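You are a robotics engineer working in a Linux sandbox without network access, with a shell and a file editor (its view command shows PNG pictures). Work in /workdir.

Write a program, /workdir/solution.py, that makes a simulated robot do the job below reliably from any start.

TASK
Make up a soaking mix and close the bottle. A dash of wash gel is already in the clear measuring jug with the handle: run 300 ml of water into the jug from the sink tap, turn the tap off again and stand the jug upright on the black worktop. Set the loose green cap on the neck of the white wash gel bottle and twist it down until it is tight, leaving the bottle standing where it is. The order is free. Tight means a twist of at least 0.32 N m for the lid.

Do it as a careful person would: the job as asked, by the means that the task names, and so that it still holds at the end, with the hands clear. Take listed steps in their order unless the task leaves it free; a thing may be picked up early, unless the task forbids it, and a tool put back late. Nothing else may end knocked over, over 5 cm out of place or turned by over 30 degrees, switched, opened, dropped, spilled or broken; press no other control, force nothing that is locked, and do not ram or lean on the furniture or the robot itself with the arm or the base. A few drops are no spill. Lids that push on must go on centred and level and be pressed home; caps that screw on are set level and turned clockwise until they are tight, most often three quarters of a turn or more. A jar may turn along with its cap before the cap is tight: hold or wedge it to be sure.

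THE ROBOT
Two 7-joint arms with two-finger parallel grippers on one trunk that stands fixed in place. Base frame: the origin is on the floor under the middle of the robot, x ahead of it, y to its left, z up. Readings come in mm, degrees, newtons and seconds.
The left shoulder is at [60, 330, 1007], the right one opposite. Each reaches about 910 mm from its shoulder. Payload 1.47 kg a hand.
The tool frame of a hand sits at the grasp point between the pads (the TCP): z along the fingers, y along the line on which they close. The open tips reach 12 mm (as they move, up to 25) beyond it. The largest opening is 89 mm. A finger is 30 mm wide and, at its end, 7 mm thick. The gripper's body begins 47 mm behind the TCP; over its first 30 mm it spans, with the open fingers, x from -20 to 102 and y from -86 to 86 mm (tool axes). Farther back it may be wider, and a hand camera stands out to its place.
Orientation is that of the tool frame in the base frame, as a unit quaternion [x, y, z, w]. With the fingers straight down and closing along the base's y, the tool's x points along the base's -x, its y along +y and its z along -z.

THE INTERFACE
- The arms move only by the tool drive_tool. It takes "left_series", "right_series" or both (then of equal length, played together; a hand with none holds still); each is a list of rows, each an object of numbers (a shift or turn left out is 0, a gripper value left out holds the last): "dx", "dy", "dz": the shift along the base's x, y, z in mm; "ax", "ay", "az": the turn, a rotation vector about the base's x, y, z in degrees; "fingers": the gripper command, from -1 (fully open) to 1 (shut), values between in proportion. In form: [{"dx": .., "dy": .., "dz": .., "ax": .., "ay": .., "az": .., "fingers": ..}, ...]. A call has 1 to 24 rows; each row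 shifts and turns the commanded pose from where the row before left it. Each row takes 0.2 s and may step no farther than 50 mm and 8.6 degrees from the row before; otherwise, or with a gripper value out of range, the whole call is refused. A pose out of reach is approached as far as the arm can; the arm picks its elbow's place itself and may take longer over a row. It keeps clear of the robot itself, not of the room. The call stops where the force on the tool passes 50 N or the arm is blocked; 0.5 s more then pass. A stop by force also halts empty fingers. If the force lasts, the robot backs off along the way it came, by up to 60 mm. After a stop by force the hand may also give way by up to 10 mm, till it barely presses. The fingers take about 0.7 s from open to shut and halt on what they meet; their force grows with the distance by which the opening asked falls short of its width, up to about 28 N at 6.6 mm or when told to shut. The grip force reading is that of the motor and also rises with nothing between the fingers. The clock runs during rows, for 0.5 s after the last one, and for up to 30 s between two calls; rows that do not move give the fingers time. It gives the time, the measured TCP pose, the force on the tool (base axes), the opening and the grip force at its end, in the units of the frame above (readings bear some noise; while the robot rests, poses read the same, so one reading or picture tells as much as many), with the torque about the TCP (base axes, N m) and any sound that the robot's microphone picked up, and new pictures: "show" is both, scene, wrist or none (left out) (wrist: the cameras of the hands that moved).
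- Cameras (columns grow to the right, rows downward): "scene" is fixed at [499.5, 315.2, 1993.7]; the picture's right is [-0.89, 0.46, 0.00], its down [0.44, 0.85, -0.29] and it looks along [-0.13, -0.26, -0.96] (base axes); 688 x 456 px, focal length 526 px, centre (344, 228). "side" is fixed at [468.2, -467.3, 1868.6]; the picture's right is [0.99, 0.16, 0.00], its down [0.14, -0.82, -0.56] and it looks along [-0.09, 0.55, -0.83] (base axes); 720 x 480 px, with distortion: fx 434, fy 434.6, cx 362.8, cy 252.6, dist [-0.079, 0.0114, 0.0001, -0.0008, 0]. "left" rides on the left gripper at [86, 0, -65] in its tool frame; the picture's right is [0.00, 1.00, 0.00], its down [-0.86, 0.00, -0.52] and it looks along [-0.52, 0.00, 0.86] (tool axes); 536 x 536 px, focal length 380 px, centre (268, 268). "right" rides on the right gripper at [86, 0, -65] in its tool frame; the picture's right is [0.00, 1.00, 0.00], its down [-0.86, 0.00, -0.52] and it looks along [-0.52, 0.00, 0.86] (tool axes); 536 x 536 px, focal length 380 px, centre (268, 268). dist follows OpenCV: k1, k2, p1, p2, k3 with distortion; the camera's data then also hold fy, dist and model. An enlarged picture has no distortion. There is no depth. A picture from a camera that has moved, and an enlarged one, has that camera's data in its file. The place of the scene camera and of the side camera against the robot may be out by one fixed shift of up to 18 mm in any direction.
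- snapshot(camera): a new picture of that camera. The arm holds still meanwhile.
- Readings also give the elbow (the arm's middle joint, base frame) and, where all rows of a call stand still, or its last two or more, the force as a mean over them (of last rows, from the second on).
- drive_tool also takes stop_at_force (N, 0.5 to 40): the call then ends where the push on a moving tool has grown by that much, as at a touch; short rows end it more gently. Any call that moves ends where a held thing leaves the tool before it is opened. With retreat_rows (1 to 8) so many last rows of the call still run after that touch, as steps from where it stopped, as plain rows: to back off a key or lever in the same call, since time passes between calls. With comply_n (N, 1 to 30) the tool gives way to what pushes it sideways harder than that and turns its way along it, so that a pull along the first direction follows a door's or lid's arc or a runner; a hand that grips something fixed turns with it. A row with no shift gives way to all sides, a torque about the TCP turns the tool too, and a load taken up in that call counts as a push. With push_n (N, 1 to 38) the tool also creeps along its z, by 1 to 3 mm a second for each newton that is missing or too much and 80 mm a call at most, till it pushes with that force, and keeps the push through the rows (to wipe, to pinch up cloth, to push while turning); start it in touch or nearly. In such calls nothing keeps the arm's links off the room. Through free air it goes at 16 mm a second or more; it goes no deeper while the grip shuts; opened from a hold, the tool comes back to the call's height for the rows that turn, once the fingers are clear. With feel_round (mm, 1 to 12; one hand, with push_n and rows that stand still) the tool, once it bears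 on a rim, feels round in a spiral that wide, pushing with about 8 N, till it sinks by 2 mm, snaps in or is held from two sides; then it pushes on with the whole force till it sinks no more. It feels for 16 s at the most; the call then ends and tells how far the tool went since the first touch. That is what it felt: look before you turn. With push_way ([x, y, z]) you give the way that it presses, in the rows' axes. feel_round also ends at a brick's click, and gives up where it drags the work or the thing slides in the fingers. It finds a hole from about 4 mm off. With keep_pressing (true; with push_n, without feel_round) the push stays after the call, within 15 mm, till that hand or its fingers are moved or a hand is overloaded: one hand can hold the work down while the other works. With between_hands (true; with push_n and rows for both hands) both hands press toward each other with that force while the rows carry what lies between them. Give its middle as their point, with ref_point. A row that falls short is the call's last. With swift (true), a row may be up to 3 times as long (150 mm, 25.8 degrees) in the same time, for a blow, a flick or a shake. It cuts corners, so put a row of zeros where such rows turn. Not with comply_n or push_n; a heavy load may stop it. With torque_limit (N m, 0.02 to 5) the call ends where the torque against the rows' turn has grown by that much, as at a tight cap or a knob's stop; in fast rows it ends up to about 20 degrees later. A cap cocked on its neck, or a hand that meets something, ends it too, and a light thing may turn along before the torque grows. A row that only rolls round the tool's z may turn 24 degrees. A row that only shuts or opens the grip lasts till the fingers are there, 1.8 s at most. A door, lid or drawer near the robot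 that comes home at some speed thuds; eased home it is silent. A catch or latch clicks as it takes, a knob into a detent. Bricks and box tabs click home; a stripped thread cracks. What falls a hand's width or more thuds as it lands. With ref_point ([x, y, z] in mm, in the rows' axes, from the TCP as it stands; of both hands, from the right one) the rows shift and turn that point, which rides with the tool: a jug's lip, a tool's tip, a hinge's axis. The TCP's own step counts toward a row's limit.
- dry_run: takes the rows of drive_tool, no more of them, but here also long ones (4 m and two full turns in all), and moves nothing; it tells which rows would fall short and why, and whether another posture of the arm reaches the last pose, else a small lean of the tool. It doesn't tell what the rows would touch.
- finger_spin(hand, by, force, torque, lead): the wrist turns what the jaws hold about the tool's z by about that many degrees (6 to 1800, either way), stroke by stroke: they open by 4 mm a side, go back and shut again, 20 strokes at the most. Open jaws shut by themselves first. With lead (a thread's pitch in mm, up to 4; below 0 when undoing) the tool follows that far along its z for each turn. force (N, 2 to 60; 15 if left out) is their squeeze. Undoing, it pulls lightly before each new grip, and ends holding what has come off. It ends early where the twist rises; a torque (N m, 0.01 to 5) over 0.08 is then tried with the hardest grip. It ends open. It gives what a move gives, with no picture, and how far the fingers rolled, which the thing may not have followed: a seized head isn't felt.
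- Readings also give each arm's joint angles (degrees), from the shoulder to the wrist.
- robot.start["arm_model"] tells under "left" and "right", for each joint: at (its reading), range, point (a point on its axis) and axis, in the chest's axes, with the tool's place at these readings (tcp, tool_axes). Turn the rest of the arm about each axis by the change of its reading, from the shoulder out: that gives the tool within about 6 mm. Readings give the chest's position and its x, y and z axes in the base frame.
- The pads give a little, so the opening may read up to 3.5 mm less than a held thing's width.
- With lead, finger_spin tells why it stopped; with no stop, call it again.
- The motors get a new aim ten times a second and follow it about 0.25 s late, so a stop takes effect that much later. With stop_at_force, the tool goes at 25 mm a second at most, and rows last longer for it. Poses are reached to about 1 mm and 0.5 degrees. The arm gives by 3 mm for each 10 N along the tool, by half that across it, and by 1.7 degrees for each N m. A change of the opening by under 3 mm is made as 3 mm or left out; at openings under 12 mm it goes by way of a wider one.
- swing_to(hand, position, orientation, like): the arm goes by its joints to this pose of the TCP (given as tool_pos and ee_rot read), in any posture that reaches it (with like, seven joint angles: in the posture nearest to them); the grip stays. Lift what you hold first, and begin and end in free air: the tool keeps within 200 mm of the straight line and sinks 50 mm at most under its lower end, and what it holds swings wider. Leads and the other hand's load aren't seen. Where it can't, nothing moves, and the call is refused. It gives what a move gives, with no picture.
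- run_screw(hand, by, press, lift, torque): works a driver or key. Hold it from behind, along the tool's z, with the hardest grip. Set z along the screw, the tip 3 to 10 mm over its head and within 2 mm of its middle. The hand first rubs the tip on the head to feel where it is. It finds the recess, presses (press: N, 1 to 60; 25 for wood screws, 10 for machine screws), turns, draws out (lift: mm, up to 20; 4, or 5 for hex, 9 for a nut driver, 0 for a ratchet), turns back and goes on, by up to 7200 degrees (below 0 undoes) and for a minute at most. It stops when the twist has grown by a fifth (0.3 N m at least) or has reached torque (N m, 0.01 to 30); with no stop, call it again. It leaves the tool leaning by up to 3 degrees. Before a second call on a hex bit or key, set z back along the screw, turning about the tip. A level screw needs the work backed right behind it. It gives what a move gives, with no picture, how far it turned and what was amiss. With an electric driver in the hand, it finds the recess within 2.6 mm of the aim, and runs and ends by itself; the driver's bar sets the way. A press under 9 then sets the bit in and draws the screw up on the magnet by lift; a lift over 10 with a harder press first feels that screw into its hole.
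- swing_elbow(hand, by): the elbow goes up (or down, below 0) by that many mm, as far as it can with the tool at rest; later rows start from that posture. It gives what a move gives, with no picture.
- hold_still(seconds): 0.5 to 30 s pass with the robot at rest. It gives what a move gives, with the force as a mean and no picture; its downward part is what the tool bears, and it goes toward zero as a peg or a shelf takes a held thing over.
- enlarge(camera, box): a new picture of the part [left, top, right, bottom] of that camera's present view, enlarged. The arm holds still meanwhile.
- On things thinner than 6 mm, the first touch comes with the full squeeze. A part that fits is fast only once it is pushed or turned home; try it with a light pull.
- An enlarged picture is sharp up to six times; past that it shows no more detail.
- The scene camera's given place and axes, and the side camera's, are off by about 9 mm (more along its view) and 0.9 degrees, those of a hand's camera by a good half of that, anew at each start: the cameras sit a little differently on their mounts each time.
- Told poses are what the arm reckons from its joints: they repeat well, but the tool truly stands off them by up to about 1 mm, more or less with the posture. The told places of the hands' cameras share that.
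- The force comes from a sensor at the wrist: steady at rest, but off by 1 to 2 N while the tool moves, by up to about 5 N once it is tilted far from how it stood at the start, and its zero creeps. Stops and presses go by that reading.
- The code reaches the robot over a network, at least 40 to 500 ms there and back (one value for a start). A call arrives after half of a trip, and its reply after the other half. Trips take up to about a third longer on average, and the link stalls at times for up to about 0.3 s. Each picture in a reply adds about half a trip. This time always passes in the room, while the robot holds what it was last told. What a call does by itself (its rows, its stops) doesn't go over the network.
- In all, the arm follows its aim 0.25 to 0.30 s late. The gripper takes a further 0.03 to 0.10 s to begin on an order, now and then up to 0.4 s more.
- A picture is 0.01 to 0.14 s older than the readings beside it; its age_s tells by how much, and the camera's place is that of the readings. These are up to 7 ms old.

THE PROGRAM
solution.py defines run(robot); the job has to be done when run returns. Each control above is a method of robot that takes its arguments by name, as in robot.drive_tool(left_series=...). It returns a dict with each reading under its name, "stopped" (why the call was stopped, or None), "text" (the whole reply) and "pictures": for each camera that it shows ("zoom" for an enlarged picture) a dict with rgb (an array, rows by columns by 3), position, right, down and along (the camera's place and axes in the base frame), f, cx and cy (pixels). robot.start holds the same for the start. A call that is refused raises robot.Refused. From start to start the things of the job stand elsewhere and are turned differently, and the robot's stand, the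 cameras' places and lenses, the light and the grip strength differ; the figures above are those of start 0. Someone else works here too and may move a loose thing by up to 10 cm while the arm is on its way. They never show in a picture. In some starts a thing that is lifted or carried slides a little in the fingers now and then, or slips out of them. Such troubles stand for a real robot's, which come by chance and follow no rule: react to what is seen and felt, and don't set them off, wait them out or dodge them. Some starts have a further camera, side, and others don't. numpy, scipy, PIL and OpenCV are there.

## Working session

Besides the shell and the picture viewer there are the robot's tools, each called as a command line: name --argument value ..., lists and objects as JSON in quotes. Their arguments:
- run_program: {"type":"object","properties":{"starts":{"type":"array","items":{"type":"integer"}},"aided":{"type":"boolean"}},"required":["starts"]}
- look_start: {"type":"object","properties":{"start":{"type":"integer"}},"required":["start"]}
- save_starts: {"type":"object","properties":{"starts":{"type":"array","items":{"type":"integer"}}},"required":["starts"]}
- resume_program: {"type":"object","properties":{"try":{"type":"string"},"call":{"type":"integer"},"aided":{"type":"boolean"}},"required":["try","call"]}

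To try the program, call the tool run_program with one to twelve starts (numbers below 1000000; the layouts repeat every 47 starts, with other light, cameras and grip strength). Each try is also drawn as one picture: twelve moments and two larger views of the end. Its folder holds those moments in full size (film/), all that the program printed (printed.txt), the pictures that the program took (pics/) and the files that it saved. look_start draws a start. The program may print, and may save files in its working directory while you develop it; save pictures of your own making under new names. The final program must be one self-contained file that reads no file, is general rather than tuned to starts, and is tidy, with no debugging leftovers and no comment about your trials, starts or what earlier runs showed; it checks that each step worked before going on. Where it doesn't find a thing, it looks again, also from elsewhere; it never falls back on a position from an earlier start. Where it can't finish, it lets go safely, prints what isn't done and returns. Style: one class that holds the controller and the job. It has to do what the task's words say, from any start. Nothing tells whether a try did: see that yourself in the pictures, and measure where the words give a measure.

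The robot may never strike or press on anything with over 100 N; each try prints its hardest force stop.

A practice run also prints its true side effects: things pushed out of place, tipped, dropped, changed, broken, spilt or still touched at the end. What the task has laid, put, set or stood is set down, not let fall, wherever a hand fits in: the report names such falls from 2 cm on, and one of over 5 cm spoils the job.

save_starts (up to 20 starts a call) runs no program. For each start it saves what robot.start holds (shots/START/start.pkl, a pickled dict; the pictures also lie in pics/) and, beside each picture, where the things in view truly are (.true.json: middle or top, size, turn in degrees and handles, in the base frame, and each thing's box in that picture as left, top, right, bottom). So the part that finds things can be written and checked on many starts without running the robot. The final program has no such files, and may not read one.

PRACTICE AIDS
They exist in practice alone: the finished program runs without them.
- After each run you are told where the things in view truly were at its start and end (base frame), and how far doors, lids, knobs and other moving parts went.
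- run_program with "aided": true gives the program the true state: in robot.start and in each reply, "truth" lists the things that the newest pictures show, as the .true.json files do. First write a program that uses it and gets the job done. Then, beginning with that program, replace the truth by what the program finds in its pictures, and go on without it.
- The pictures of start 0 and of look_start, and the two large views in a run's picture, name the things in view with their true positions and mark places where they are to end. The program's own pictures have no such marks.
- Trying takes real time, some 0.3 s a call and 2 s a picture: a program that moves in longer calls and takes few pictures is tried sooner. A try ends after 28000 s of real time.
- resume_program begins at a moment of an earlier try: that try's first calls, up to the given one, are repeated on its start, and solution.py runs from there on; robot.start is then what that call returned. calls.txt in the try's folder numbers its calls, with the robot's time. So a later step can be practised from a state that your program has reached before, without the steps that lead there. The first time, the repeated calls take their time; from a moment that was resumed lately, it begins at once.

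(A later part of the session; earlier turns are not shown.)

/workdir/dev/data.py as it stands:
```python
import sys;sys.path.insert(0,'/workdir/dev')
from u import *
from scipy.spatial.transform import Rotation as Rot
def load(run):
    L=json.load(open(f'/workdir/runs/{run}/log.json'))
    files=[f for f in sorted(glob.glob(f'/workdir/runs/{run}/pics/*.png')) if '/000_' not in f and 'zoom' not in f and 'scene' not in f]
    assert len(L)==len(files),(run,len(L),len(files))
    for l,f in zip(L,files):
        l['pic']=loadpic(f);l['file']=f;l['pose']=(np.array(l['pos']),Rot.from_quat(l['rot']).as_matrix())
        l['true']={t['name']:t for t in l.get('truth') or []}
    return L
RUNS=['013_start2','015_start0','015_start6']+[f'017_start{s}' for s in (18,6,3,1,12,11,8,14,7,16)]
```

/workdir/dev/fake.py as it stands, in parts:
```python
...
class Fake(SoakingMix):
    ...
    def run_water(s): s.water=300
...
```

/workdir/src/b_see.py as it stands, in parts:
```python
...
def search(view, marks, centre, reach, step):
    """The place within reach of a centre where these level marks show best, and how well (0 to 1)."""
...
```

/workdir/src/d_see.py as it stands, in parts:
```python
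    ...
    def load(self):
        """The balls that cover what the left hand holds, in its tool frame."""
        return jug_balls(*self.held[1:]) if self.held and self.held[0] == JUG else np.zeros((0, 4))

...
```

```bash
cd /workdir && cat src/f_cap.py src/z_run.py dev/log.py
```

```text
    # ---- Setting the cap on

    @staticmethod
    def cap_grip(foot, facing, tilt):
        """The pose that holds a cap whose underside is centred at `foot`, the fingers ending just short of that."""
        axes, inset = leaning(facing, tilt), min(tilt / 3, 8.0)
        rise = 2.5 + (16 - inset) * np.sin(np.radians(tilt))
        return foot + rise * UP - axes @ (-inset, 0, tip_depth(2 * CAP_RADIUS)), axes

    def neck(self, depth=0.0):
        return placed((0, 0, NECK_TOP - depth), self.places[BOTTLE])

    def over_neck(self, facing, tilt):
        """The pose from which the left camera sees the bottle's neck past a held cap."""
        return self.cap_grip(self.neck() + 32 * UP - 50 * heading(facing), facing, tilt)

    def plan_neck(self, posture, tilts, strokes):
        """The facing and tilt in which the left hand gets to the neck, and the stroke that it can turn there."""
        outward, fingers = azimuth(self.neck() - self.shoulder(LEFT)), hand_balls(CAP_RELEASE)
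        for tilt, stroke, aside in itertools.product(tilts, strokes, (0, 40, -40, 80, -80)):
            facing = outward + aside + stroke / 2
            first, last = (self.cap_grip(self.neck(CAP_OVERLAP), f, tilt) for f in (facing, facing - stroke))
            there = self.route(LEFT, posture, self.over_neck(facing, tilt), fingers)[1]
            for pose in (shifted(first, 40 * UP), first, last, shifted(last, 40 * UP)):
                there = self.straight(LEFT, there, pose, fingers, [BOTTLE])
            if there:
                return facing, tilt, stroke
        return None

    def plan_cap(self):
        """The facing and tilt of a grip on the loose cap that also serves on the neck."""
        foot, fingers = placed((0, 0, WORKTOP), self.places[CAP]), hand_balls(58)
        outward = azimuth(foot - self.shoulder(LEFT))
        tilts = [tilt for tilt in CAP_TILTS if self.plan_neck(self.posture(LEFT), [tilt], [0])]
        for least_room, tilt, aside in itertools.product((20, 8), tilts, sorted(range(-165, 181, 15), key=abs)):
            grip = self.cap_grip(foot, outward + aside, tilt)
            if self.clearance(LEFT, self.body(LEFT, grip, None, fingers), [CAP, WORKTOP]) < least_room:
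                continue
            above = self.route(LEFT, self.posture(LEFT), backed(grip, 60), fingers)[1]
            if self.straight(LEFT, above, grip, fingers, [CAP, WORKTOP]) and self.plan_neck(above, [tilt], [0]):
                return outward + aside, tilt
        raise RuntimeError("no grip on the cap takes it to the bottle")

    def take_cap(self):
        facing, tilt = self.plan_cap()
        self.set_fingers(LEFT, 58)
        self.travel(LEFT, backed(self.cap_grip(placed((0, 0, WORKTOP), self.places[CAP]), facing, tilt), 60))
        self.confirm(CAP)
        self.take_up(CAP, self.cap_grip(placed((0, 0, WORKTOP), self.places[CAP]), facing, tilt), *CAP_WIDTHS)
        self.move(LEFT, backed(self.pose(LEFT), 60))
        self.check_cap_held()

    def check_cap_held(self):
        if self.gap(LEFT) < 2:
            self.held = None
            raise RuntimeError("the cap has slipped from the fingers")

    def feel_for_neck(self, on_rim, facing):
        """Lowers the cap again and again, each time where the neck most likely is, for as long as it meets the rim at
        the level that is expected. Returns how far below that level it last touched."""
        grid = np.mgrid[-4:4.1:0.25, -4:4.1:0.25].reshape(2, -1).T
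        offsets, chances = grid @ heading(facing + np.array([0, 90])), np.exp(-grid ** 2 @ (0.25, 0.5))
        for _ in range(12):
            aim = shifted(on_rim, offsets[chances.argmax()])
            self.settle(LEFT, shifted(aim, 4 * UP), 0.6)
            self.move(LEFT, shifted(aim, -(CAP_OVERLAP + 8) * UP), 1.1, stop_at_force=2.0)
            touch = self.pose(LEFT)[0] - on_rim[0]
            if abs(touch[2]) > 2:
                break
            chances *= 1 - 0.9 * np.exp(-np.sum((offsets - touch)[:, :2] ** 2, 1) / 1.3)
            self.move(LEFT, shifted(self.pose(LEFT), 4 * UP))
        return -touch[2]

    def set_cap_on(self):
        """Sets the held cap over the neck and lets go. A touch at an odd level tells that it slid in the fingers."""
        plan = self.plan_neck(self.posture(LEFT), [tilt_of(self.held[2])], [0])
        sag = 0.0
        for _ in range(5 if plan else 0):
            facing, tilt, _ = plan
            self.travel(LEFT, self.over_neck(facing, tilt))
            self.check_cap_held()
            foot, axes = self.cap_in_hand(self.confirm(BOTTLE), sag), leaning(facing, tilt)
            on_rim = self.neck() - axes @ foot, axes
            way = glide(self.pose(LEFT), shifted(on_rim, 20 * UP), step=15.0)
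            if self.follow(LEFT, way + [shifted(on_rim, z * UP) for z in (15, 11, 8, 6, 4, 4)], stop_at_force=3.0):
                sunk = on_rim[0][2] - self.pose(LEFT)[0][2]
            else:
                sunk = self.feel_for_neck(on_rim, facing)
            self.check_cap_held()
            if abs(sunk - CAP_OVERLAP) < 3:
                self.held, self.cap_is_on, self.cap_turn = None, True, 0.0
                self.note_way_out(LEFT, CAP_RELEASE, 40 * UP)
                self.withdraw(LEFT)
                return
            self.move(LEFT, shifted(on_rim, 28 * UP), 5.0)
            if not 2 < abs(sunk) < CAP_OVERLAP:
                break
            sag -= sunk
        self.set_down()
        raise RuntimeError("the cap does not go over the neck")

    # ---- Screwing the cap down

    def plan_strokes(self):
        plan = self.plan_neck(self.posture(LEFT), CAP_TILTS, (100, 70, 45))
        if plan is None:
            raise RuntimeError("the left hand cannot turn at the bottle's neck")
        return plan

    def bottle_grip(self, facing, tilt, short):
        return self.neck(NECK_TOP - BOTTLE_SHOULDER + 18) - short * heading(facing), leaning(facing, tilt)

    def hold_bottle(self):
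        """Takes the standing bottle by its body with the right hand. Returns False if it is out of reach, or if the arm
        was stopped on its way there before."""
        outward, fingers, grips = azimuth(self.neck() - self.shoulder(RIGHT)), hand_balls(OPEN), []
        for aside, tilt, short in itertools.product(range(-90, 91, 6), (90, 84), (3, 11)):
            grip = self.bottle_grip(outward + aside, tilt, short)
            bodies = [self.body(RIGHT, backed(grip, back), None, fingers) for back in (0, 35, 70)]
            room = self.clearance(RIGHT, np.concatenate(bodies), [BOTTLE])
            if room > 12 and np.linalg.norm(grip[0] - self.shoulder(RIGHT)) < 910:
                grips.append((abs(aside) / 10 + (90 - tilt + short) / 2 - min(room, 30), outward + aside, tilt, short))
        parked = looking(*PARKING[RIGHT])
        for _, *choice in sorted(grips)[:40 if self.may_hold_bottle else 0]:
            grip = self.bottle_grip(*choice)
            there = self.route(RIGHT, self.posture(RIGHT), backed(grip, 70), fingers)[1]
            if self.straight(RIGHT, there, grip, fingers, [BOTTLE]) and self.route(RIGHT, there, parked, fingers)[0]:
                self.set_fingers(RIGHT, OPEN)
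                self.may_hold_bottle = False
                self.travel(RIGHT, backed(grip, 70))
                self.may_hold_bottle = True
                self.confirm(BOTTLE)
                self.reach_for(RIGHT, self.bottle_grip(*choice), BOTTLE)
                self.set_fingers(RIGHT, 2 * BOTTLE_RADIUS + 6)
                self.grasp(RIGHT, BOTTLE, 2 * BOTTLE_RADIUS - 6, 2 * BOTTLE_RADIUS + 6)
                return True
        return False

    def grip_cap(self, facing, tilt):
        """Takes the fingers round the cap on the neck to this facing, and grips it."""
        self.set_fingers(LEFT, CAP_RELEASE)
        self.swivel(LEFT, self.neck(), UP * wrap(facing - azimuth(self.pose(LEFT)[1][:, 0])), 8.0)
        self.settle(LEFT, self.cap_grip(self.neck(CAP_OVERLAP + 1), facing, tilt), 1.0)
        self.grasp(LEFT, CAP, *CAP_WIDTHS)

    def wrench(self):
        """The force on the left tool, and the torque that resists its clockwise turn about the bottle's axis. After a
        rest, the torque is rid of the noise that the force reading adds to it."""
        force = self.reading(LEFT, "wrist_force")
        mean = np.array(self.state.get("left_mean force", force))
        place, axes = self.pose(LEFT)
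        shares = np.cross(place - self.neck(), mean) + np.cross(axes @ SENSOR_PLACE, mean - force)
        return mean, (self.reading(LEFT, "wrist_torque") + shares / 1000)[2]

    def run_cap_down(self, facing, tilt, stroke, push, limit, total):
        """Turns the cap clockwise under a push, stroke by stroke, till it has made the total turn or the torque stops
        it twice in one place. Returns whether it was stopped."""
        left, was_stopped = 0.0, False
        while self.cap_turn < total - 10:
            if left < 15:
                self.grip_cap(facing, tilt)
                left = min(stroke, total - self.cap_turn)
            start = azimuth(self.pose(LEFT)[1][:, 0])
            self.drive(LEFT, [self.row(-UP * push * GIVE / 2)] * 2)
            stopped = self.swivel(LEFT, self.neck(), -UP * left, 4.5, torque_limit=limit)
            step = wrap(start - azimuth(self.pose(LEFT)[1][:, 0]))
            if stopped and was_stopped and step < 14:
                return True
            if not stopped:
                self.drive(LEFT, [self.row(UP * push * GIVE)])
            self.cap_turn, left, was_stopped = self.cap_turn + step, left - step, stopped
        return False

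    def tighten_gripped(self, facing, tilt, stroke):
        """Screws down the cap of the held bottle, at last in small steps. Returns the twist that it took."""
        if not self.run_cap_down(facing, tilt, stroke, 4.0, 0.12, self.cap_turn + 540):
            raise RuntimeError("the cap does not meet its seat")
        self.grip_cap(facing, tilt)
        self.rest()
        slack = twist = self.wrench()[1]
        for _ in range(12):
            self.swivel(LEFT, self.neck(), -UP * 3.5, 4.0)
            self.rest()
            twist = self.wrench()[1]
            if twist - slack > 1.4 * TIGHT:
                break
        self.set_fingers(LEFT, CAP_RELEASE)
        self.rest()
        return twist - self.wrench()[1]

    def palm_pose(self, facing, tilt):
        """The pose that has the palm's edge just over the middle of the cap."""
        axes = leaning(facing, tilt)
        return self.neck(NECK_TOP - CAPPED_TOP - 5) - axes @ PALM_EDGE, axes

    def plan_palm(self):
        """The facing and tilt from which the open hand can turn with its palm's edge on the cap, and its stroke."""
        outward, fingers = azimuth(self.neck() - self.shoulder(LEFT)), hand_balls(OPEN)
        for tilt, stroke, aside in itertools.product((12, 22, 32, 42), (84, 49), (0, 30, -30, 60, -60)):
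            facing = outward + aside + stroke / 2
            first, last = self.palm_pose(facing, tilt), self.palm_pose(facing - stroke, tilt)
            there = self.route(LEFT, self.posture(LEFT), backed(first, 75), fingers)[1]
            for pose in (first, last, backed(last, 75)):
                there = self.straight(LEFT, there, pose, fingers, [BOTTLE])
            if there:
                return facing, tilt, stroke
        raise RuntimeError("the palm does not get onto the cap")

    def palm_stroke(self, stroke):
        """Presses the palm straight down on the cap and turns it in steps. Where the arm gives too far to keep up the
        whole push at rest, each step dips to it. The worktop's hold grows with the push, and so does the twist that a
        slipping bottle passes on to the cap. Returns that twist, or 0 if the cap has not been on its seat for long."""
        self.rest()
        force, _ = bias, slack = self.wrench()
        aim, twists = self.pose(LEFT)[0][2], []
        for _ in range(60):
            push, given = force - bias, self.pose(LEFT)[0][2] - aim
            deeper = min((PALM_PUSH - push[2]) * GIVE * 0.85, MOST_GIVE - given, 12)
            rows = [self.row(np.r_[push[:2] * 0.2, -deeper] / 2)] * 2
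            turning = deeper < 2 and push[2] > PALM_PUSH / 2 and np.hypot(*push[:2]) < 3
            if turning:
                dip = UP * max(given * (PALM_PUSH / push[2] - 1) - deeper, 0) / 2
                rows += [self.row(-dip)] * 2 + [self.row(rotation=-2 * UP)] * 3 + [self.row(dip, -0.5 * UP)] * 2
            stopped = self.drive(LEFT, rows, ref_point=(self.pose(LEFT)[1] @ PALM_EDGE).tolist())
            force, torque = self.wrench()
            aim, stroke = self.pose(LEFT)[0][2] if stopped else aim - deeper, stroke - 7 * turning
            if turning and not stopped and (twists or torque - slack > TIGHT / 2):
                twists.append((torque - slack) * max(PALM_PUSH / (force - bias)[2], 1))
            if stroke <= 0 or len(twists) > 5 or len(twists) > 2 and min(twists[-2:]) > TIGHT:
                break
        self.drive(LEFT, [self.row(UP * (self.pose(LEFT)[0][2] - aim) / 4)] * 4)
        return np.mean(twists[-2:]) if len(twists) > 2 else 0.0

    def tighten_pressed(self, facing, tilt, stroke):
        """Screws down the cap of a bottle that the worktop holds under the hand's push. Returns the twist it took."""
        self.run_cap_down(facing, tilt, stroke, 12.0, 0.09, FREE_TURN)
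        for _ in range(6):
            self.withdraw(LEFT)
            self.set_fingers(LEFT, OPEN)
            facing, tilt, stroke = self.plan_palm()
            self.travel(LEFT, backed(self.palm_pose(facing, tilt), 75))
            self.confirm(BOTTLE)
            self.reach_for(LEFT, self.palm_pose(facing, tilt), BOTTLE)
            twist = self.palm_stroke(stroke)
            if twist:
                return twist
        raise RuntimeError("the cap does not meet its seat")

    def close_bottle(self):
        """Sets the cap on and screws it tight, with the bottle in the right hand where that reaches it."""
        self.survey(BOTTLE, CAP)
        if not self.cap_is_on:
            if not self.held:
                self.take_cap()
            self.set_cap_on()
        self.set_fingers(LEFT, CAP_RELEASE)
        facing, tilt, stroke = self.plan_strokes()
        self.travel(LEFT, self.over_neck(facing, tilt))
        self.confirm(BOTTLE)
        bottle_is_held = self.hold_bottle()
        if bottle_is_held:
            facing, tilt, stroke = self.plan_strokes()
            self.travel(LEFT, self.over_neck(facing, tilt))
            self.confirm(BOTTLE)
        grip = self.cap_grip(self.neck(CAP_OVERLAP + 1), facing, tilt)
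        self.move(LEFT, shifted(grip, 40 * UP))
        self.reach_for(LEFT, grip, CAP)
        twist = (self.tighten_gripped if bottle_is_held else self.tighten_pressed)(facing, tilt, stroke)
        self.withdraw(LEFT)
        self.withdraw(RIGHT)
        self.confirm(BOTTLE)
        first_time, self.tightness = not self.tightness, max(self.tightness, twist)
        if self.tightness < TIGHT and (first_time or bottle_is_held):
            raise RuntimeError(f"the cap took a twist of only {twist:.2f} N m")

    # ---- The job

    def attempt(self, step, attempts=ATTEMPTS):
        """Runs a step till it works, freeing the hands after each failure. Returns whether it worked."""
        for _ in range(attempts):
            try:
                step()
                return True
            except (RuntimeError, self.robot.Refused) as trouble:
                print(f"{step.__name__}: {trouble}")
                self.withdraw(RIGHT)
                self.withdraw(LEFT)
        return False

    def clear_hands(self):
        if self.held:
            self.set_down()
        for hand in (LEFT, RIGHT):
            self.travel(hand, looking(*PARKING[hand]))

    def run(self):
        undone = ["the water", "the cap"]
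        if self.attempt(self.find_sink):
            for part, step in zip(undone.copy(), (self.fill_jug, self.close_bottle)):
                if self.attempt(step):
                    undone.remove(part)
                self.attempt(self.clear_hands, 2)
        print(f"Water in the jug: {self.water:.0f} ml. Twist on the cap: {self.tightness:.2f} N m.")
        if not self.tap_is_shut:
            undone.append("shutting the tap")
        if 0 < self.tightness < TIGHT:
            undone.append("the full twist")
        if undone:
            print("Not done:", ", ".join(undone))


def run(robot):
    SoakingMix(robot).run()


import json
class Logged(SoakingMix):
    def __init__(s,robot):
        super().__init__(robot);s.log=open('log.txt','w');s.pics=[];s.truth=[]
    def say(s,*a):
        print(*a,file=s.log,flush=True)
    def drive(s,hand,rows,**o):
        r=super().drive(hand,rows,**o);st=s.state
        s.say(f"{st['time']:6.1f} {hand[0]} n={len(rows)}",{k:v for k,v in o.items() if k not in('ref_point','push_way')} or '',rows[0] if 'fingers' in rows[0] else '',st[hand+'_tool_pos'],'F',st[hand+'_wrist_force'],'T',st[hand+'_wrist_torque'],'g',st[hand+'_finger_gap'],st[hand+'_grasp_force'],'q',np.round(st[hand+'_joint angles']).astype(int).tolist(),st.get('sound') or '',('STOP '+r) if r else '')
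        return r
    def settle(s,hand,pose,w):
        super().settle(hand,pose,w);s.say('   settled',np.round(s.pose(hand)[0]-pose[0],2))
    def wrench(s):
        r=super().wrench();s.say('   wrench %.3f'%r[1],r[0]);return r
    def gauge(s,*a,**k):
        t=s.tare;r=super().gauge(*a,**k);s.say('   gauge %.1f %.1f'%r,'tare %.1f bias %.1f'%(s.tare,s.level_bias),s.state.get('sound') or '');return r
    def picture(s,hand):
        s.rest();r=s.robot.snapshot(camera=hand);s.truth=r.get('truth') or []
        s.pics.append(dict(tag='',hand=hand,pos=s.state[hand+'_tool_pos'],rot=s.state[hand+'_ee_rot'],gap=s.gap(hand),truth=s.truth,time=s.state['time']))
        json.dump(s.pics,open('log.json','w'))
        s.say('   PIC',len(s.pics)-1,[(t['name'][:12],t['centre'],t.get('yaw',t.get('now')),t.get('tilt')) for t in s.truth if any(n in t['name'] for n in ('lid','bottle','jug','tap'))])
        return r['pictures'][hand],s.pose(hand)
_lg=[]
def _spy(f,n):
    def g(*a,**k):
        r=f(*a,**k)
        if n=='locate':
            if r[1]>0.35 or len(a)>2: _lg[0].say('     locate',a[1],np.round(r[0],1),'%.2f'%r[1])
        elif not _lg[1:]: _lg[0].say('     align',np.round(r[0][0]-a[2][0],1),'%.2f'%r[1])
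        return r
    return g
_locate,_align=locate,align
def locate(*a):
    _lg.append(1)
    try: return _spy(_locate,'locate')(*a)
    finally: _lg.pop()
align=_spy(_align,'align')
for _n in 'find_sink survey plan_jug plan_cap plan_stand plan_palm hold_bottle run_water set_down set_cap_on run_cap_down tighten_gripped tighten_pressed palm_stroke feel_for_neck plan_strokes take_cap jug_slide cap_in_hand fill_jug close_bottle clear_hands'.split():
    def _w(f,n):
        def g(s,*a,**k):
            s.say('>>',n);t0=time.process_time()
            try: r=f(s,*a,**k)
            except Exception as e:
                s.say('!!',n,repr(e));raise
            s.say('<<',n,{k:np.round(v,1).tolist() for k,v in s.places.items()} if n in('survey','find_sink') else str(r).replace('\n','')[:90],'cpu %.1f'%(time.process_time()-t0),'water %.1f'%s.water);return r
        g.__name__=n
        return g
    if hasattr(SoakingMix,_n): setattr(Logged,_n,_w(getattr(SoakingMix,_n),_n))
def run(robot):
    j=Logged(robot);_lg.append(j);j.run()
```

```bash
cd /workdir && ls runs | tail -20; cat dev/lg.sh; cat /tmp/env.py /tmp/sub.py; cat mk.sh
```

```text
026_start5
026_start6
026_start7
026_start8
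026_start9
027_start0
027_start4
027_start9
028_start4
028_start47
028_start48
028_start49
028_start50
028_start53
028_start54
028_start57
028_start62
028_start63
028_start64
028_start66
#!/bin/bash
# lg.sh run from-pattern nlines
awk -v p="$2" 'f||$0~p{f=1;print}' /workdir/runs/$1/log.txt | grep -v "${4:-^zzzz}" | sed -e 's/ q \[[^]]*\]//' -e "s/{'\([a-z]\)[a-z_]*': \(-\?[0-9]*\.[0-9]\{1,2\}\)[0-9]*}/\1\2/g" -e 's/, /,/g' -e 's/stopped in row//' -e 's/(left hand)://' -e 's/  */ /g' -e 's/np.float64//g' | cut -c1-170 | head -${3:-100}
import sys,pickle;sys.path.insert(0,'/workdir/dev')
from data import load,mont
import glob
exec(''.join(open(f).read() for f in sorted(glob.glob('/workdir/src/[a-z]_*.py'))))
class R: pass
def job(L):
    r=R();r.start=pickle.load(open('/workdir/shots/1/start.pkl','rb'));S=SoakingMix(r)
    left=[l for l in L if l['hand']=='left'][:5]
    S.calibrate('left',[(l['pic'],l['pose']) for l in left]);return S
def proj(v,P):
    c=(P-v['eye'])@v['axes'];return c[...,:2]/c[...,2:]*v['f']+(v['cx']-.5,v['cy']-.5)
def crop(v,centre,half=40,k=5,outl=()):
    u=np.rint(proj(v,np.array(centre,float))).astype(int)
    im=cv2.copyMakeBorder(v['rgb'][:,:,::-1].copy(),400,400,400,400,0)[u[1]-half+400:u[1]+half+400,u[0]-half+400:u[0]+half+400]
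    im=cv2.resize(im,None,fx=k,fy=k,interpolation=cv2.INTER_CUBIC)
    for o,c in outl:
        for p in (proj(v,o[:,:3])-u+half+.5)*k: cv2.circle(im,tuple(np.rint(p).astype(int).tolist()),1,c,-1)
    return im
def sub(f,a,b,n=1):
    p='/workdir/'+(f if '/' in f else 'src/'+f);s=open(p).read();assert s.count(a)>=1,(f,a);open(p,'w').write(s.replace(a,b) if n==0 else s.replace(a,b,n))
def between(f,a,b,new):
    p='/workdir/'+(f if '/' in f else 'src/'+f);s=open(p).read();i=s.index(a);j=len(s) if b is None else s.index(b,i);open(p,'w').write(s[:i]+new+s[j:])
#!/bin/bash
cd /workdir
cat src/[a-z]_*.py "$@" > solution.py && python3 -m py_compile solution.py
```

```bash
cd /workdir && for s in 50 47 48; do echo == $s; awk '/>> run_water/,/<< run_water/' runs/028_start$s/log.txt | grep -v PIC | cut -c1-170; done
```

```text
== 50
>> run_water
     align [ 0.9 -1.6 -1.2] 0.66
   gauge 100.0 0.0 tare 69.3 bias -0.9 
 102.0 r n=1  {'fingers': 1.0} [670.9, -236.6, 1008.5] F [-2.1, -0.7, 1.4] T [-0.12, -0.01, -0.19] g 33.3 28.3 q [13, 14, -20, 112, 86, 57, -43]  
 103.3 r n=2   [672.3, -236.5, 1016.4] F [-6.5, 0.0, 0.7] T [-0.38, -0.07, -0.23] g 32.6 27.6 q [13, 15, -21, 108, 77, 59, -29]  
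     align [ 1.  -1.6 -0. ] 0.67
   gauge 104.7 6.1 tare 69.3 bias -0.9 
     align [ 0.6 -2.   4. ] 0.63
   gauge 106.6 38.1 tare 49.6 bias -0.9 
     align [ 0.7 -1.8 -0.6] 0.65
   gauge 108.5 53.4 tare 52.6 bias -0.9 
     align [ 0.8 -2.   0. ] 0.67
   gauge 110.4 68.7 tare 52.6 bias -0.9 
     align [ 0.7 -1.9  0.4] 0.65
   gauge 112.3 82.2 tare 50.3 bias -0.9 
     align [ 0.8 -2.   0.7] 0.64
   gauge 114.2 100.0 tare 46.8 bias -0.9 
     align [ 0.5 -2.  -0.2] 0.59
   gauge 116.2 112.4 tare 47.7 bias -0.9 
     align [ 0.7 -2.  -0.2] 0.64
   gauge 118.1 126.6 tare 48.7 bias -0.9 
     align [ 0.9 -1.8 -4.9] 0.65
   gauge 120.0 143.4 tare 74.7 bias -0.9 
     align [ 0.6 -2.  -1.7] 0.64
   gauge 121.9 158.7 tare 83.9 bias -0.9 
     align [ 0.6 -2.1 -0.4] 0.56
   gauge 123.8 170.6 tare 86.3 bias -0.9 
     align [ 0.6 -2.2  0.3] 0.60
   gauge 125.7 186.8 tare 84.4 bias -0.9 
     align [ 0.9 -2.1 -1. ] 0.60
   gauge 127.6 200.5 tare 90.0 bias -0.9 
     align [ 0.7 -2.3 -0.3] 0.60
   gauge 129.5 214.3 tare 91.5 bias -0.9 
     align [ 2.  -1.8 -1.9] 0.54
   gauge 131.4 215.9 tare 102.1 bias -0.9 
 133.0 r n=1   [673.5, -236.5, 1019.6] F [-5.6, -0.2, 0.1] T [-0.33, 0.09, -0.17] g 32.6 27.4 q [13, 15, -21, 106, 74, 60, -25]  
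     align [ 0.7 -2.3  3. ] 0.56
   gauge 134.4 261.2 tare 85.3 bias -0.9 
     align [ 1.4 -2.  -2. ] 0.55
   gauge 136.3 272.5 tare 96.5 bias -0.9 
     align [ 2.6 -1.7 -2.1] 0.53
   gauge 138.2 281.1 tare 108.3 bias -0.9 
 142.4 r n=3   [669.5, -236.3, 1006.9] F [-6.1, 1.1, 7.2] T [-0.39, 0.33, -0.31] g 33.3 27.7 q [12, 13, -19, 114, 88, 56, -48]  
 144.3 r n=1  {'fingers': -0.400900900900901} [669.5, -236.3, 1006.9] F [-2.0, -0.7, 1.2] T [-0.05, -0.04, -0.17] g 62.9 0.0 q [12, 13, -19, 114, 88, 56, -48]  
 146.2 r n=5   [634.2, -291.5, 1034.4] F [-2.2, -0.5, 0.7] T [-0.01, -0.07, -0.22] g 62.9 0.0 q [8, 6, -23, 118, 82, 62, -47]  
     align [ 0.8 -2.3 -0.7] 0.65
   gauge 147.6 333.9 tare 112.6 bias -0.9 
     align [ 0.8 -2.4  0.3] 0.66
   gauge 152.4 333.5 tare 110.9 bias -0.9 
<< run_water None cpu 0.9 water 333.5
== 47
>> run_water
     align [ 1.6 -0.7  0.5] 0.81
   gauge 70.7 0.0 tare 139.7 bias 0.4 
  73.1 r n=1  {'fingers': 1.0} [667.8, -284.5, 1008.2] F [0.6, 1.4, 2.6] T [-0.18, 0.06, 0.02] g 32.4 28.0 q [16, 16, -31, 111, 85, 64, -44]  
  74.4 r n=2   [669.1, -284.3, 1016.8] F [-5.6, 0.8, 0.8] T [-0.42, 0.12, -0.03] g 32.1 25.9 q [16, 17, -32, 106, 77, 67, -30]  
     align [ 1.6 -0.7 -0.1] 0.86
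   gauge 75.6 7.9 tare 140.0 bias 0.4 
     align [ 1.4 -0.9  2.6] 0.75
   gauge 77.3 34.2 tare 126.9 bias 0.4 
     align [ 1.7 -0.9 -0.1] 0.79
   gauge 79.0 49.9 tare 127.5 bias 0.4 
     align [ 1.5 -0.7 -0.1] 0.72
   gauge 80.6 58.7 tare 127.8 bias 0.4 
     align [ 1.6 -0.9  0.3] 0.83
   gauge 82.3 73.6 tare 126.2 bias 0.4 
     align [ 1.4 -0.9 -0.2] 0.79
   gauge 83.9 85.8 tare 127.2 bias 0.4 
     align [ 1.5 -1.   0.1] 0.80
   gauge 85.6 97.5 tare 126.8 bias 0.4 
     align [ 1.5 -0.9 -0.2] 0.79
   gauge 87.3 109.7 tare 127.8 bias 0.4 
     align [ 1.5 -1.   0.1] 0.75
   gauge 89.0 123.3 tare 127.5 bias 0.4 
     align [ 1.3 -1.1  0.6] 0.78
   gauge 90.6 136.8 tare 124.1 bias 0.4 
     align [ 1.4 -1.1  0. ] 0.74
   gauge 92.2 148.2 tare 124.0 bias 0.4 
     align [ 1.2 -1.1 -0.1] 0.78
   gauge 93.9 161.7 tare 124.7 bias 0.4 
     align [ 1.2 -1.2 -0. ] 0.71
   gauge 95.6 173.9 tare 124.8 bias 0.4 
     align [ 1.  -1.2  0.3] 0.68
   gauge 97.2 187.7 tare 123.2 bias 0.4 
     align [ 1.  -1.2 -1.2] 0.76
   gauge 98.9 195.4 tare 129.8 bias 0.4 
     align [ 1.1 -1.3  0.4] 0.76
   gauge 100.6 208.9 tare 127.5 bias 0.4 
 102.0 r n=1   [669.8, -284.3, 1018.9] F [-7.4, 0.8, 1.4] T [-0.26, 0.07, 0.04] g 32.1 25.9 q [16, 18, -32, 105, 76, 68, -28]  
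     align [ 0.8 -1.2  0.7] 0.74
   gauge 103.3 238.1 tare 123.8 bias 0.4 
     align [ 0.9 -1.3 -0.8] 0.77
   gauge 105.1 253.6 tare 128.6 bias 0.4 
     align [ 1.2 -1.4 -0.2] 0.68
   gauge 106.8 270.9 tare 129.7 bias 0.4 
 110.4 r n=3   [667.1, -283.7, 1007.1] F [-2.9, 2.5, 8.3] T [-0.49, 0.6, -0.1] g 32.7 28.1 q [16, 15, -30, 113, 87, 63, -48]  
 112.4 r n=1  {'fingers': -0.3986486486486487} [667.0, -283.8, 1007.0] F [0.4, 0.8, -0.1] T [-0.08, 0.01, 0.0] g 62.1 0.0 q [16, 15, -30, 113, 86, 63, -48]  
 114.2 r n=5   [632.0, -338.0, 1033.7] F [0.4, 1.1, 0.1] T [-0.12, 0.03, -0.03] g 62.1 0.1 q [12, 9, -34, 116, 81, 69, -48]  
     align [ 1.3 -1.2 -2.4] 0.80
   gauge 115.4 288.2 tare 144.0 bias 0.4 
     align [ 1.2 -1.2 -0.5] 0.80
   gauge 119.9 287.5 tare 146.7 bias 0.4 
 124.0 r n=14 {'stop_at_force': 6.0}  [668.4, -285.5, 1008.7] F [0.8, 0.9, -0.1] T [-0.09, 0.03, 0.04] g 62.1 0.0 q [14, 16, -30, 111, 84, 65, -44]  
   settled [0.35 0.35 0.7 ]
 125.4 r n=1  {'fingers': 1.0} [668.2, -285.9, 1008.8] F [0.5, 1.1, 0.2] T [-0.2, 0.09, 0.0] g 32.7 28.0 q [14, 16, -30, 111, 84, 65, -44]  
 126.3 r n=1   [668.7, -286.0, 1013.5] F [-5.3, 1.2, 0.1] T [-0.49, 0.0, -0.03] g 32.4 27.6 q [15, 16, -30, 108, 80, 66, -37]  
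     align [ 1.3 -1.7  2.6] 0.71
   gauge 127.6 301.7 tare 131.5 bias 0.4 
     align [ 1.2 -1.7  0.4] 0.70
   gauge 129.3 306.1 tare 129.2 bias 0.4 
 130.8 r n=2   [666.8, -285.3, 1007.7] F [-1.8, 2.0, 5.9] T [-0.42, 0.56, -0.11] g 32.7 28.1 q [14, 15, -29, 113, 87, 63, -48]  
 132.8 r n=1  {'fingers': -0.3986486486486487} [666.8, -285.3, 1007.6] F [1.0, 1.1, -0.2] T [-0.08, 0.04, 0.04] g 62.4 0.1 q [14, 15, -29, 113, 86, 63, -48]  
 134.5 r n=5   [629.0, -337.8, 1027.2] F [0.7, 1.2, -0.4] T [-0.07, 0.01, 0.01] g 62.4 0.1 q [10, 9, -32, 117, 81, 69, -50]  
     align [ 1.3 -1.1 -3.5] 0.81
   gauge 135.8 296.8 tare 149.7 bias 0.4 
     align [ 1.2 -1.3  0. ] 0.78
   gauge 140.2 296.8 tare 149.7 bias 0.4 
<< run_water None cpu 1.2 water 296.8
== 48
>> run_water
     align [ 2.  -1.2 -0.3] 0.81
   gauge 61.4 0.0 tare 109.1 bias -0.2 
  62.9 r n=1  {'fingers': 1.0} [727.4, -289.2, 1009.9] F [-0.5, 1.2, 2.5] T [-0.2, 0.09, -0.05] g 33.7 27.7 q [6, 26, -22, 97, 84, 65, -39]  
  64.0 r n=2   [729.3, -289.7, 1017.0] F [-3.9, 1.6, -0.4] T [-0.45, 0.03, 0.05] g 33.2 27.5 q [6, 28, -23, 91, 77, 68, -27]  
     align [ 1.8 -1.3  2.3] 0.83
   gauge 65.1 7.4 tare 97.6 bias -0.2 
     align [ 1.7 -1.5  3.1] 0.78
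   gauge 66.5 32.2 tare 81.9 bias -0.2 
     align [ 1.7 -1.4  0.4] 0.80
   gauge 67.9 42.6 tare 79.7 bias -0.2 
     align [ 1.8 -1.6  4.3] 0.77
   gauge 69.3 53.1 tare 58.0 bias -0.2 
     align [ 1.7 -1.6  3.7] 0.77
   gauge 70.7 63.7 tare 39.3 bias -0.2 
     align [ 1.8 -1.4  0.9] 0.80
   gauge 72.0 75.4 tare 34.7 bias -0.2 
     align [ 1.7 -1.5 -0.1] 0.78
   gauge 73.5 85.3 tare 35.0 bias -0.2 
     align [ 1.8 -1.5  0.4] 0.80
   gauge 74.8 97.3 tare 33.2 bias -0.2 
     align [ 1.8 -1.5 -0.4] 0.73
   gauge 76.2 107.2 tare 35.5 bias -0.2 
     align [ 1.7 -1.5 -0.2] 0.74
   gauge 77.6 118.4 tare 36.6 bias -0.2 
     align [ 1.7 -1.6 -0.1] 0.72
   gauge 79.0 129.1 tare 37.1 bias -0.2 
     align [ 1.7 -1.6 -0.5] 0.73
   gauge 80.4 137.4 tare 39.9 bias -0.2 
     align [ 1.7 -1.7 -0.2] 0.65
   gauge 81.8 148.7 tare 40.9 bias -0.2 
     align [ 1.7 -1.7 -0.4] 0.70
   gauge 83.1 155.7 tare 43.0 bias -0.2 
  84.3 r n=1   [730.5, -289.7, 1019.2] F [-1.7, 1.4, -0.5] T [-0.32, 0.18, 0.02] g 33.2 28.3 q [6, 28, -23, 89, 75, 69, -23]  
     align [ 1.7 -1.9  1.5] 0.65
   gauge 85.5 181.4 tare 34.7 bias -0.2 
     align [ 1.4 -1.9 -0.2] 0.65
   gauge 86.8 194.7 tare 35.7 bias -0.2 
     align [ 1.9 -1.8 -0.3] 0.65
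   gauge 88.2 210.5 tare 37.2 bias -0.2 
     align [ 1.8 -1.8  0.6] 0.59
   gauge 89.6 224.2 tare 33.7 bias -0.2 
     align [ 1.7 -2.1  0.4] 0.64
   gauge 91.0 241.6 tare 31.6 bias -0.2 
     align [ 1.5 -1.9  0.7] 0.53
   gauge 92.3 256.5 tare 27.9 bias -0.2 
     align [ 1.9 -2.  -1. ] 0.62
   gauge 93.7 266.0 tare 33.7 bias -0.2 
     align [ 1.8 -2.3  0.7] 0.61
   gauge 95.1 285.1 tare 29.9 bias -0.2 
  96.8 r n=3   [727.6, -289.7, 1009.4] F [0.9, 2.4, 7.8] T [-0.37, 0.57, -0.16] g 34.1 28.1 q [8, 25, -23, 98, 87, 64, -44]  
  98.7 r n=1  {'fingers': -0.39639639639639634} [727.5, -289.9, 1009.5] F [0.2, 0.6, 0.0] T [-0.04, 0.02, -0.03] g 62.5 0.0 q [8, 25, -23, 99, 87, 64, -44]  
 100.4 r n=5   [689.8, -341.6, 1030.9] F [0.2, 0.3, -0.1] T [-0.01, 0.01, -0.02] g 62.5 0.1 q [4, 20, -25, 103, 83, 70, -45]  
     align [ 1.8 -1.3 -7.9] 0.79
   gauge 101.6 282.5 tare 76.3 bias -0.2 
     align [ 1.7 -1.8  0.5] 0.80
   gauge 105.7 282.3 tare 73.5 bias -0.2 
 109.4 r n=14 {'stop_at_force': 6.0}  [726.5, -289.7, 1008.7] F [0.2, 0.5, -0.1] T [-0.03, 0.01, -0.02] g 62.5 0.1 q [7, 26, -22, 97, 85, 66, -40]  
   settled [-0.41  0.    0.7 ]
 111.2 r n=1  {'fingers': 1.0} [726.5, -289.4, 1010.0] F [-0.4, 1.0, 2.3] T [-0.18, 0.1, -0.08] g 33.7 27.2 q [7, 26, -22, 97, 84, 65, -39]  
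 112.1 r n=1   [727.0, -289.5, 1013.3] F [-3.7, 1.2, -0.3] T [-0.38, -0.07, -0.04] g 33.2 26.3 q [7, 26, -23, 94, 80, 67, -33]  
     align [ 1.5 -2.6  3.1] 0.61
   gauge 113.3 297.1 tare 55.6 bias -0.2 
     align [ 1.6 -2.5  0.5] 0.61
   gauge 114.7 299.0 tare 52.7 bias -0.2 
 116.1 r n=2   [726.2, -289.6, 1009.1] F [-1.8, 2.1, 8.8] T [-0.47, 0.5, -0.19] g 34.1 28.2 q [6, 25, -21, 99, 87, 64, -45]  
 118.2 r n=1  {'fingers': -0.4076576576576576} [726.1, -289.9, 1009.3] F [0.1, 0.6, 0.0] T [-0.04, 0.01, -0.04] g 62.5 0.1 q [7, 24, -21, 99, 86, 64, -44]  
 119.9 r n=5   [687.8, -341.6, 1024.8] F [0.3, 0.7, 0.0] T [-0.04, 0.01, -0.03] g 62.5 0.0 q [2, 20, -24, 104, 84, 70, -46]  
     align [ 1.8 -1.6 -3.5] 0.80
   gauge 121.1 285.8 tare 73.0 bias -0.2 
     align [ 1.7 -1.8 -0. ] 0.81
   gauge 125.1 285.5 tare 73.3 bias -0.2 
 128.8 r n=14 {'stop_at_force': 6.0}  [727.6, -289.4, 1007.7] F [0.2, 0.4, 0.0] T [-0.04, 0.02, -0.02] g 62.5 0.0 q [6, 26, -21, 96, 84, 65, -39]  
   settled [ 0.69  0.3  -0.3 ]
 130.1 r n=1  {'fingers': 1.0} [727.3, -288.6, 1009.6] F [-0.3, 1.6, 3.5] T [-0.24, 0.14, -0.06] g 33.7 27.9 q [6, 25, -21, 97, 84, 64, -39]  
 131.0 r n=1   [727.9, -289.0, 1012.7] F [-3.1, 1.4, 0.1] T [-0.4, -0.03, -0.05] g 33.2 28.5 q [6, 26, -21, 94, 80, 65, -33]  
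     align [ 1.6 -2.   2.8] 0.80
   gauge 132.2 285.4 tare 57.1 bias -0.2 
     align [ 1.7 -1.8 -0.1] 0.79
   gauge 133.6 285.7 tare 57.9 bias -0.2 
     align [ 1.7 -1.8 -0.5] 0.80
   gauge 134.9 285.5 tare 61.0 bias -0.2 
 136.1 r n=1   [728.1, -288.9, 1013.3] F [-2.7, 1.7, 0.4] T [-0.65, 0.01, -0.13] g 33.2 27.6 q [6, 26, -22, 94, 79, 66, -32]  
     align [ 1.5 -2.8  3.3] 0.60
   gauge 137.2 303.0 tare 41.6 bias -0.2 
     align [ 1.5 -2.7 -0. ] 0.61
   gauge 138.6 304.8 tare 41.8 bias -0.2 
 140.2 r n=2   [727.0, -288.7, 1008.9] F [1.5, 2.6, 8.1] T [-0.53, 0.45, -0.27] g 34.1 27.8 q [6, 24, -20, 99, 86, 63, -44]  
 142.3 r n=1  {'fingers': -0.4076576576576576} [726.9, -288.9, 1009.1] F [0.1, 0.8, 0.1] T [-0.07, 0.03, -0.06] g 62.5 0.1 q [6, 24, -20, 99, 86, 62, -44]  
 143.9 r n=5   [684.3, -340.4, 1018.0] F [-0.1, 0.6, 0.0] T [-0.04, 0.02, -0.06] g 62.5 0.1 q [1, 19, -22, 105, 83, 69, -47]  
     align [ 1.7 -1.9  0.9] 0.80
   gauge 145.1 289.8 tare 36.4 bias -0.2 
     align [ 1.7 -1.9  0.7] 0.80
   gauge 149.1 289.7 tare 32.4 bias -0.2 
 152.9 r n=14 {'stop_at_force': 6.0}  [727.0, -290.7, 1008.6] F [-0.1, 0.6, -0.2] T [-0.03, -0.01, -0.06] g 62.5 0.2 q [4, 26, -19, 96, 83, 65, -39]  
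 153.8 r n=1   [726.4, -289.2, 1008.4] F [-0.1, 0.6, -0.1] T [-0.03, 0.0, -0.04] g 62.5 0.0 q [4, 25, -19, 97, 83, 64, -39]  
   settled [-0.51  0.5   0.4 ]
 155.6 r n=1  {'fingers': 1.0} [726.6, -288.9, 1009.8] F [-2.2, 2.4, 2.7] T [-0.52, 0.22, -0.16] g 33.7 27.5 q [5, 25, -19, 97, 83, 64, -39]  
 156.5 r n=1   [727.3, -289.1, 1013.3] F [-2.1, 1.7, 0.1] T [-0.42, -0.06, -0.04] g 33.2 26.7 q [5, 26, -20, 94, 79, 65, -33]  
     align [ 1.7 -2.4 -3.1] 0.61
   gauge 157.6 306.4 tare 50.4 bias -0.2 
     align [ 1.6 -2.7  0.2] 0.62
   gauge 159.1 308.4 tare 49.4 bias -0.2 
 160.4 r n=2   [726.1, -289.0, 1009.1] F [-0.6, 2.2, 7.2] T [-0.39, 0.41, -0.2] g 34.1 28.0 q [4, 24, -18, 99, 86, 63, -44]  
 162.5 r n=1  {'fingers': -0.4076576576576576} [726.0, -289.2, 1009.3] F [-0.1, 0.6, -0.3] T [-0.01, -0.02, -0.06] g 62.0 0.0 q [4, 24, -18, 99, 85, 62, -44]  
 164.2 r n=5   [682.1, -338.6, 1010.9] F [-0.2, 0.8, -0.5] T [-0.01, -0.03, -0.08] g 62.0 0.2 q [0, 19, -21, 106, 83, 68, -48]  
     align [ 1.8 -1.7 -3.2] 0.80
   gauge 165.3 294.9 tare 68.0 bias -0.2 
     align [ 1.7 -1.9  0.6] 0.80
   gauge 169.4 294.6 tare 64.2 bias -0.2 
<< run_water None cpu 1.8 water 294.6
```

```bash
cd /workdir && cat > /tmp/slide.py <<'E'
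import json,glob,numpy as np,re
from scipy.spatial.transform import Rotation
for d in sorted(glob.glob('runs/02[5-8]_*')):
    try: L=json.load(open(d+'/log.json'))
    except Exception: continue
    txt=open(d+'/log.txt').read()
    m=re.search(r'>> run_water(.*?)(<<|!!) run_water',txt,re.S)
    if not m: continue
    ids=[int(x) for x in re.findall(r'PIC (\d+)',m.group(1))]
    out=[]
    for i in ids:
        t=[t for t in L[i]['truth'] if 'jug' in t['name']]
        if t: out.append(t[0]['centre'])
    if not out: continue
    out=np.array(out)
    print(d,len(out),np.round(out[-1]-out[0],1),'max step',np.abs(np.diff(out,axis=0)).max(0) if len(out)>1 else '')
print([t for t in L[ids[-1]]['truth'] if 'jug' in t['name']])
E
python3 /tmp/slide.py; cat runs/028_start50/printed.txt; ls runs/028_start50
```

```text
runs/028_start4 25 [ 0.  0. -2.] max step [0. 1. 1.]
runs/028_start47 26 [-1. -1. -2.] max step [1. 1. 1.]
runs/028_start48 40 [ 0.  0. -2.] max step [1. 0. 1.]
runs/028_start49 26 [0. 0. 0.] max step [0. 0. 0.]
runs/028_start50 21 [ 0.  0. -1.] max step [0. 0. 1.]
runs/028_start53 23 [ 0. -1. -2.] max step [0. 1. 1.]
runs/028_start54 27 [ 0.  0. -2.] max step [0. 0. 1.]
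runs/028_start57 25 [-1.  0. -2.] max step [1. 0. 1.]
runs/028_start62 26 [ 0.  0. -1.] max step [0. 0. 1.]
runs/028_start63 26 [ 0. -1. -2.] max step [0. 1. 1.]
runs/028_start64 21 [ 0. -1. -2.] max step [0. 1. 1.]
runs/028_start66 29 [ 0.  0. -1.] max step [0. 0. 1.]
[{'name': 'measuring jug', 'centre': [499.0, -279.0, 1015.0], 'size': [151.0, 107.0, 130.0], 'yaw': 126.0, 'tilt': 3, 'foot_top_z': [945.0, 1084.0]}]
Water in the jug: 334 ml. Twist on the cap: 0.39 N m.
calls.txt
film
film.png
log.json
log.txt
pics
printed.txt
solution.py
```

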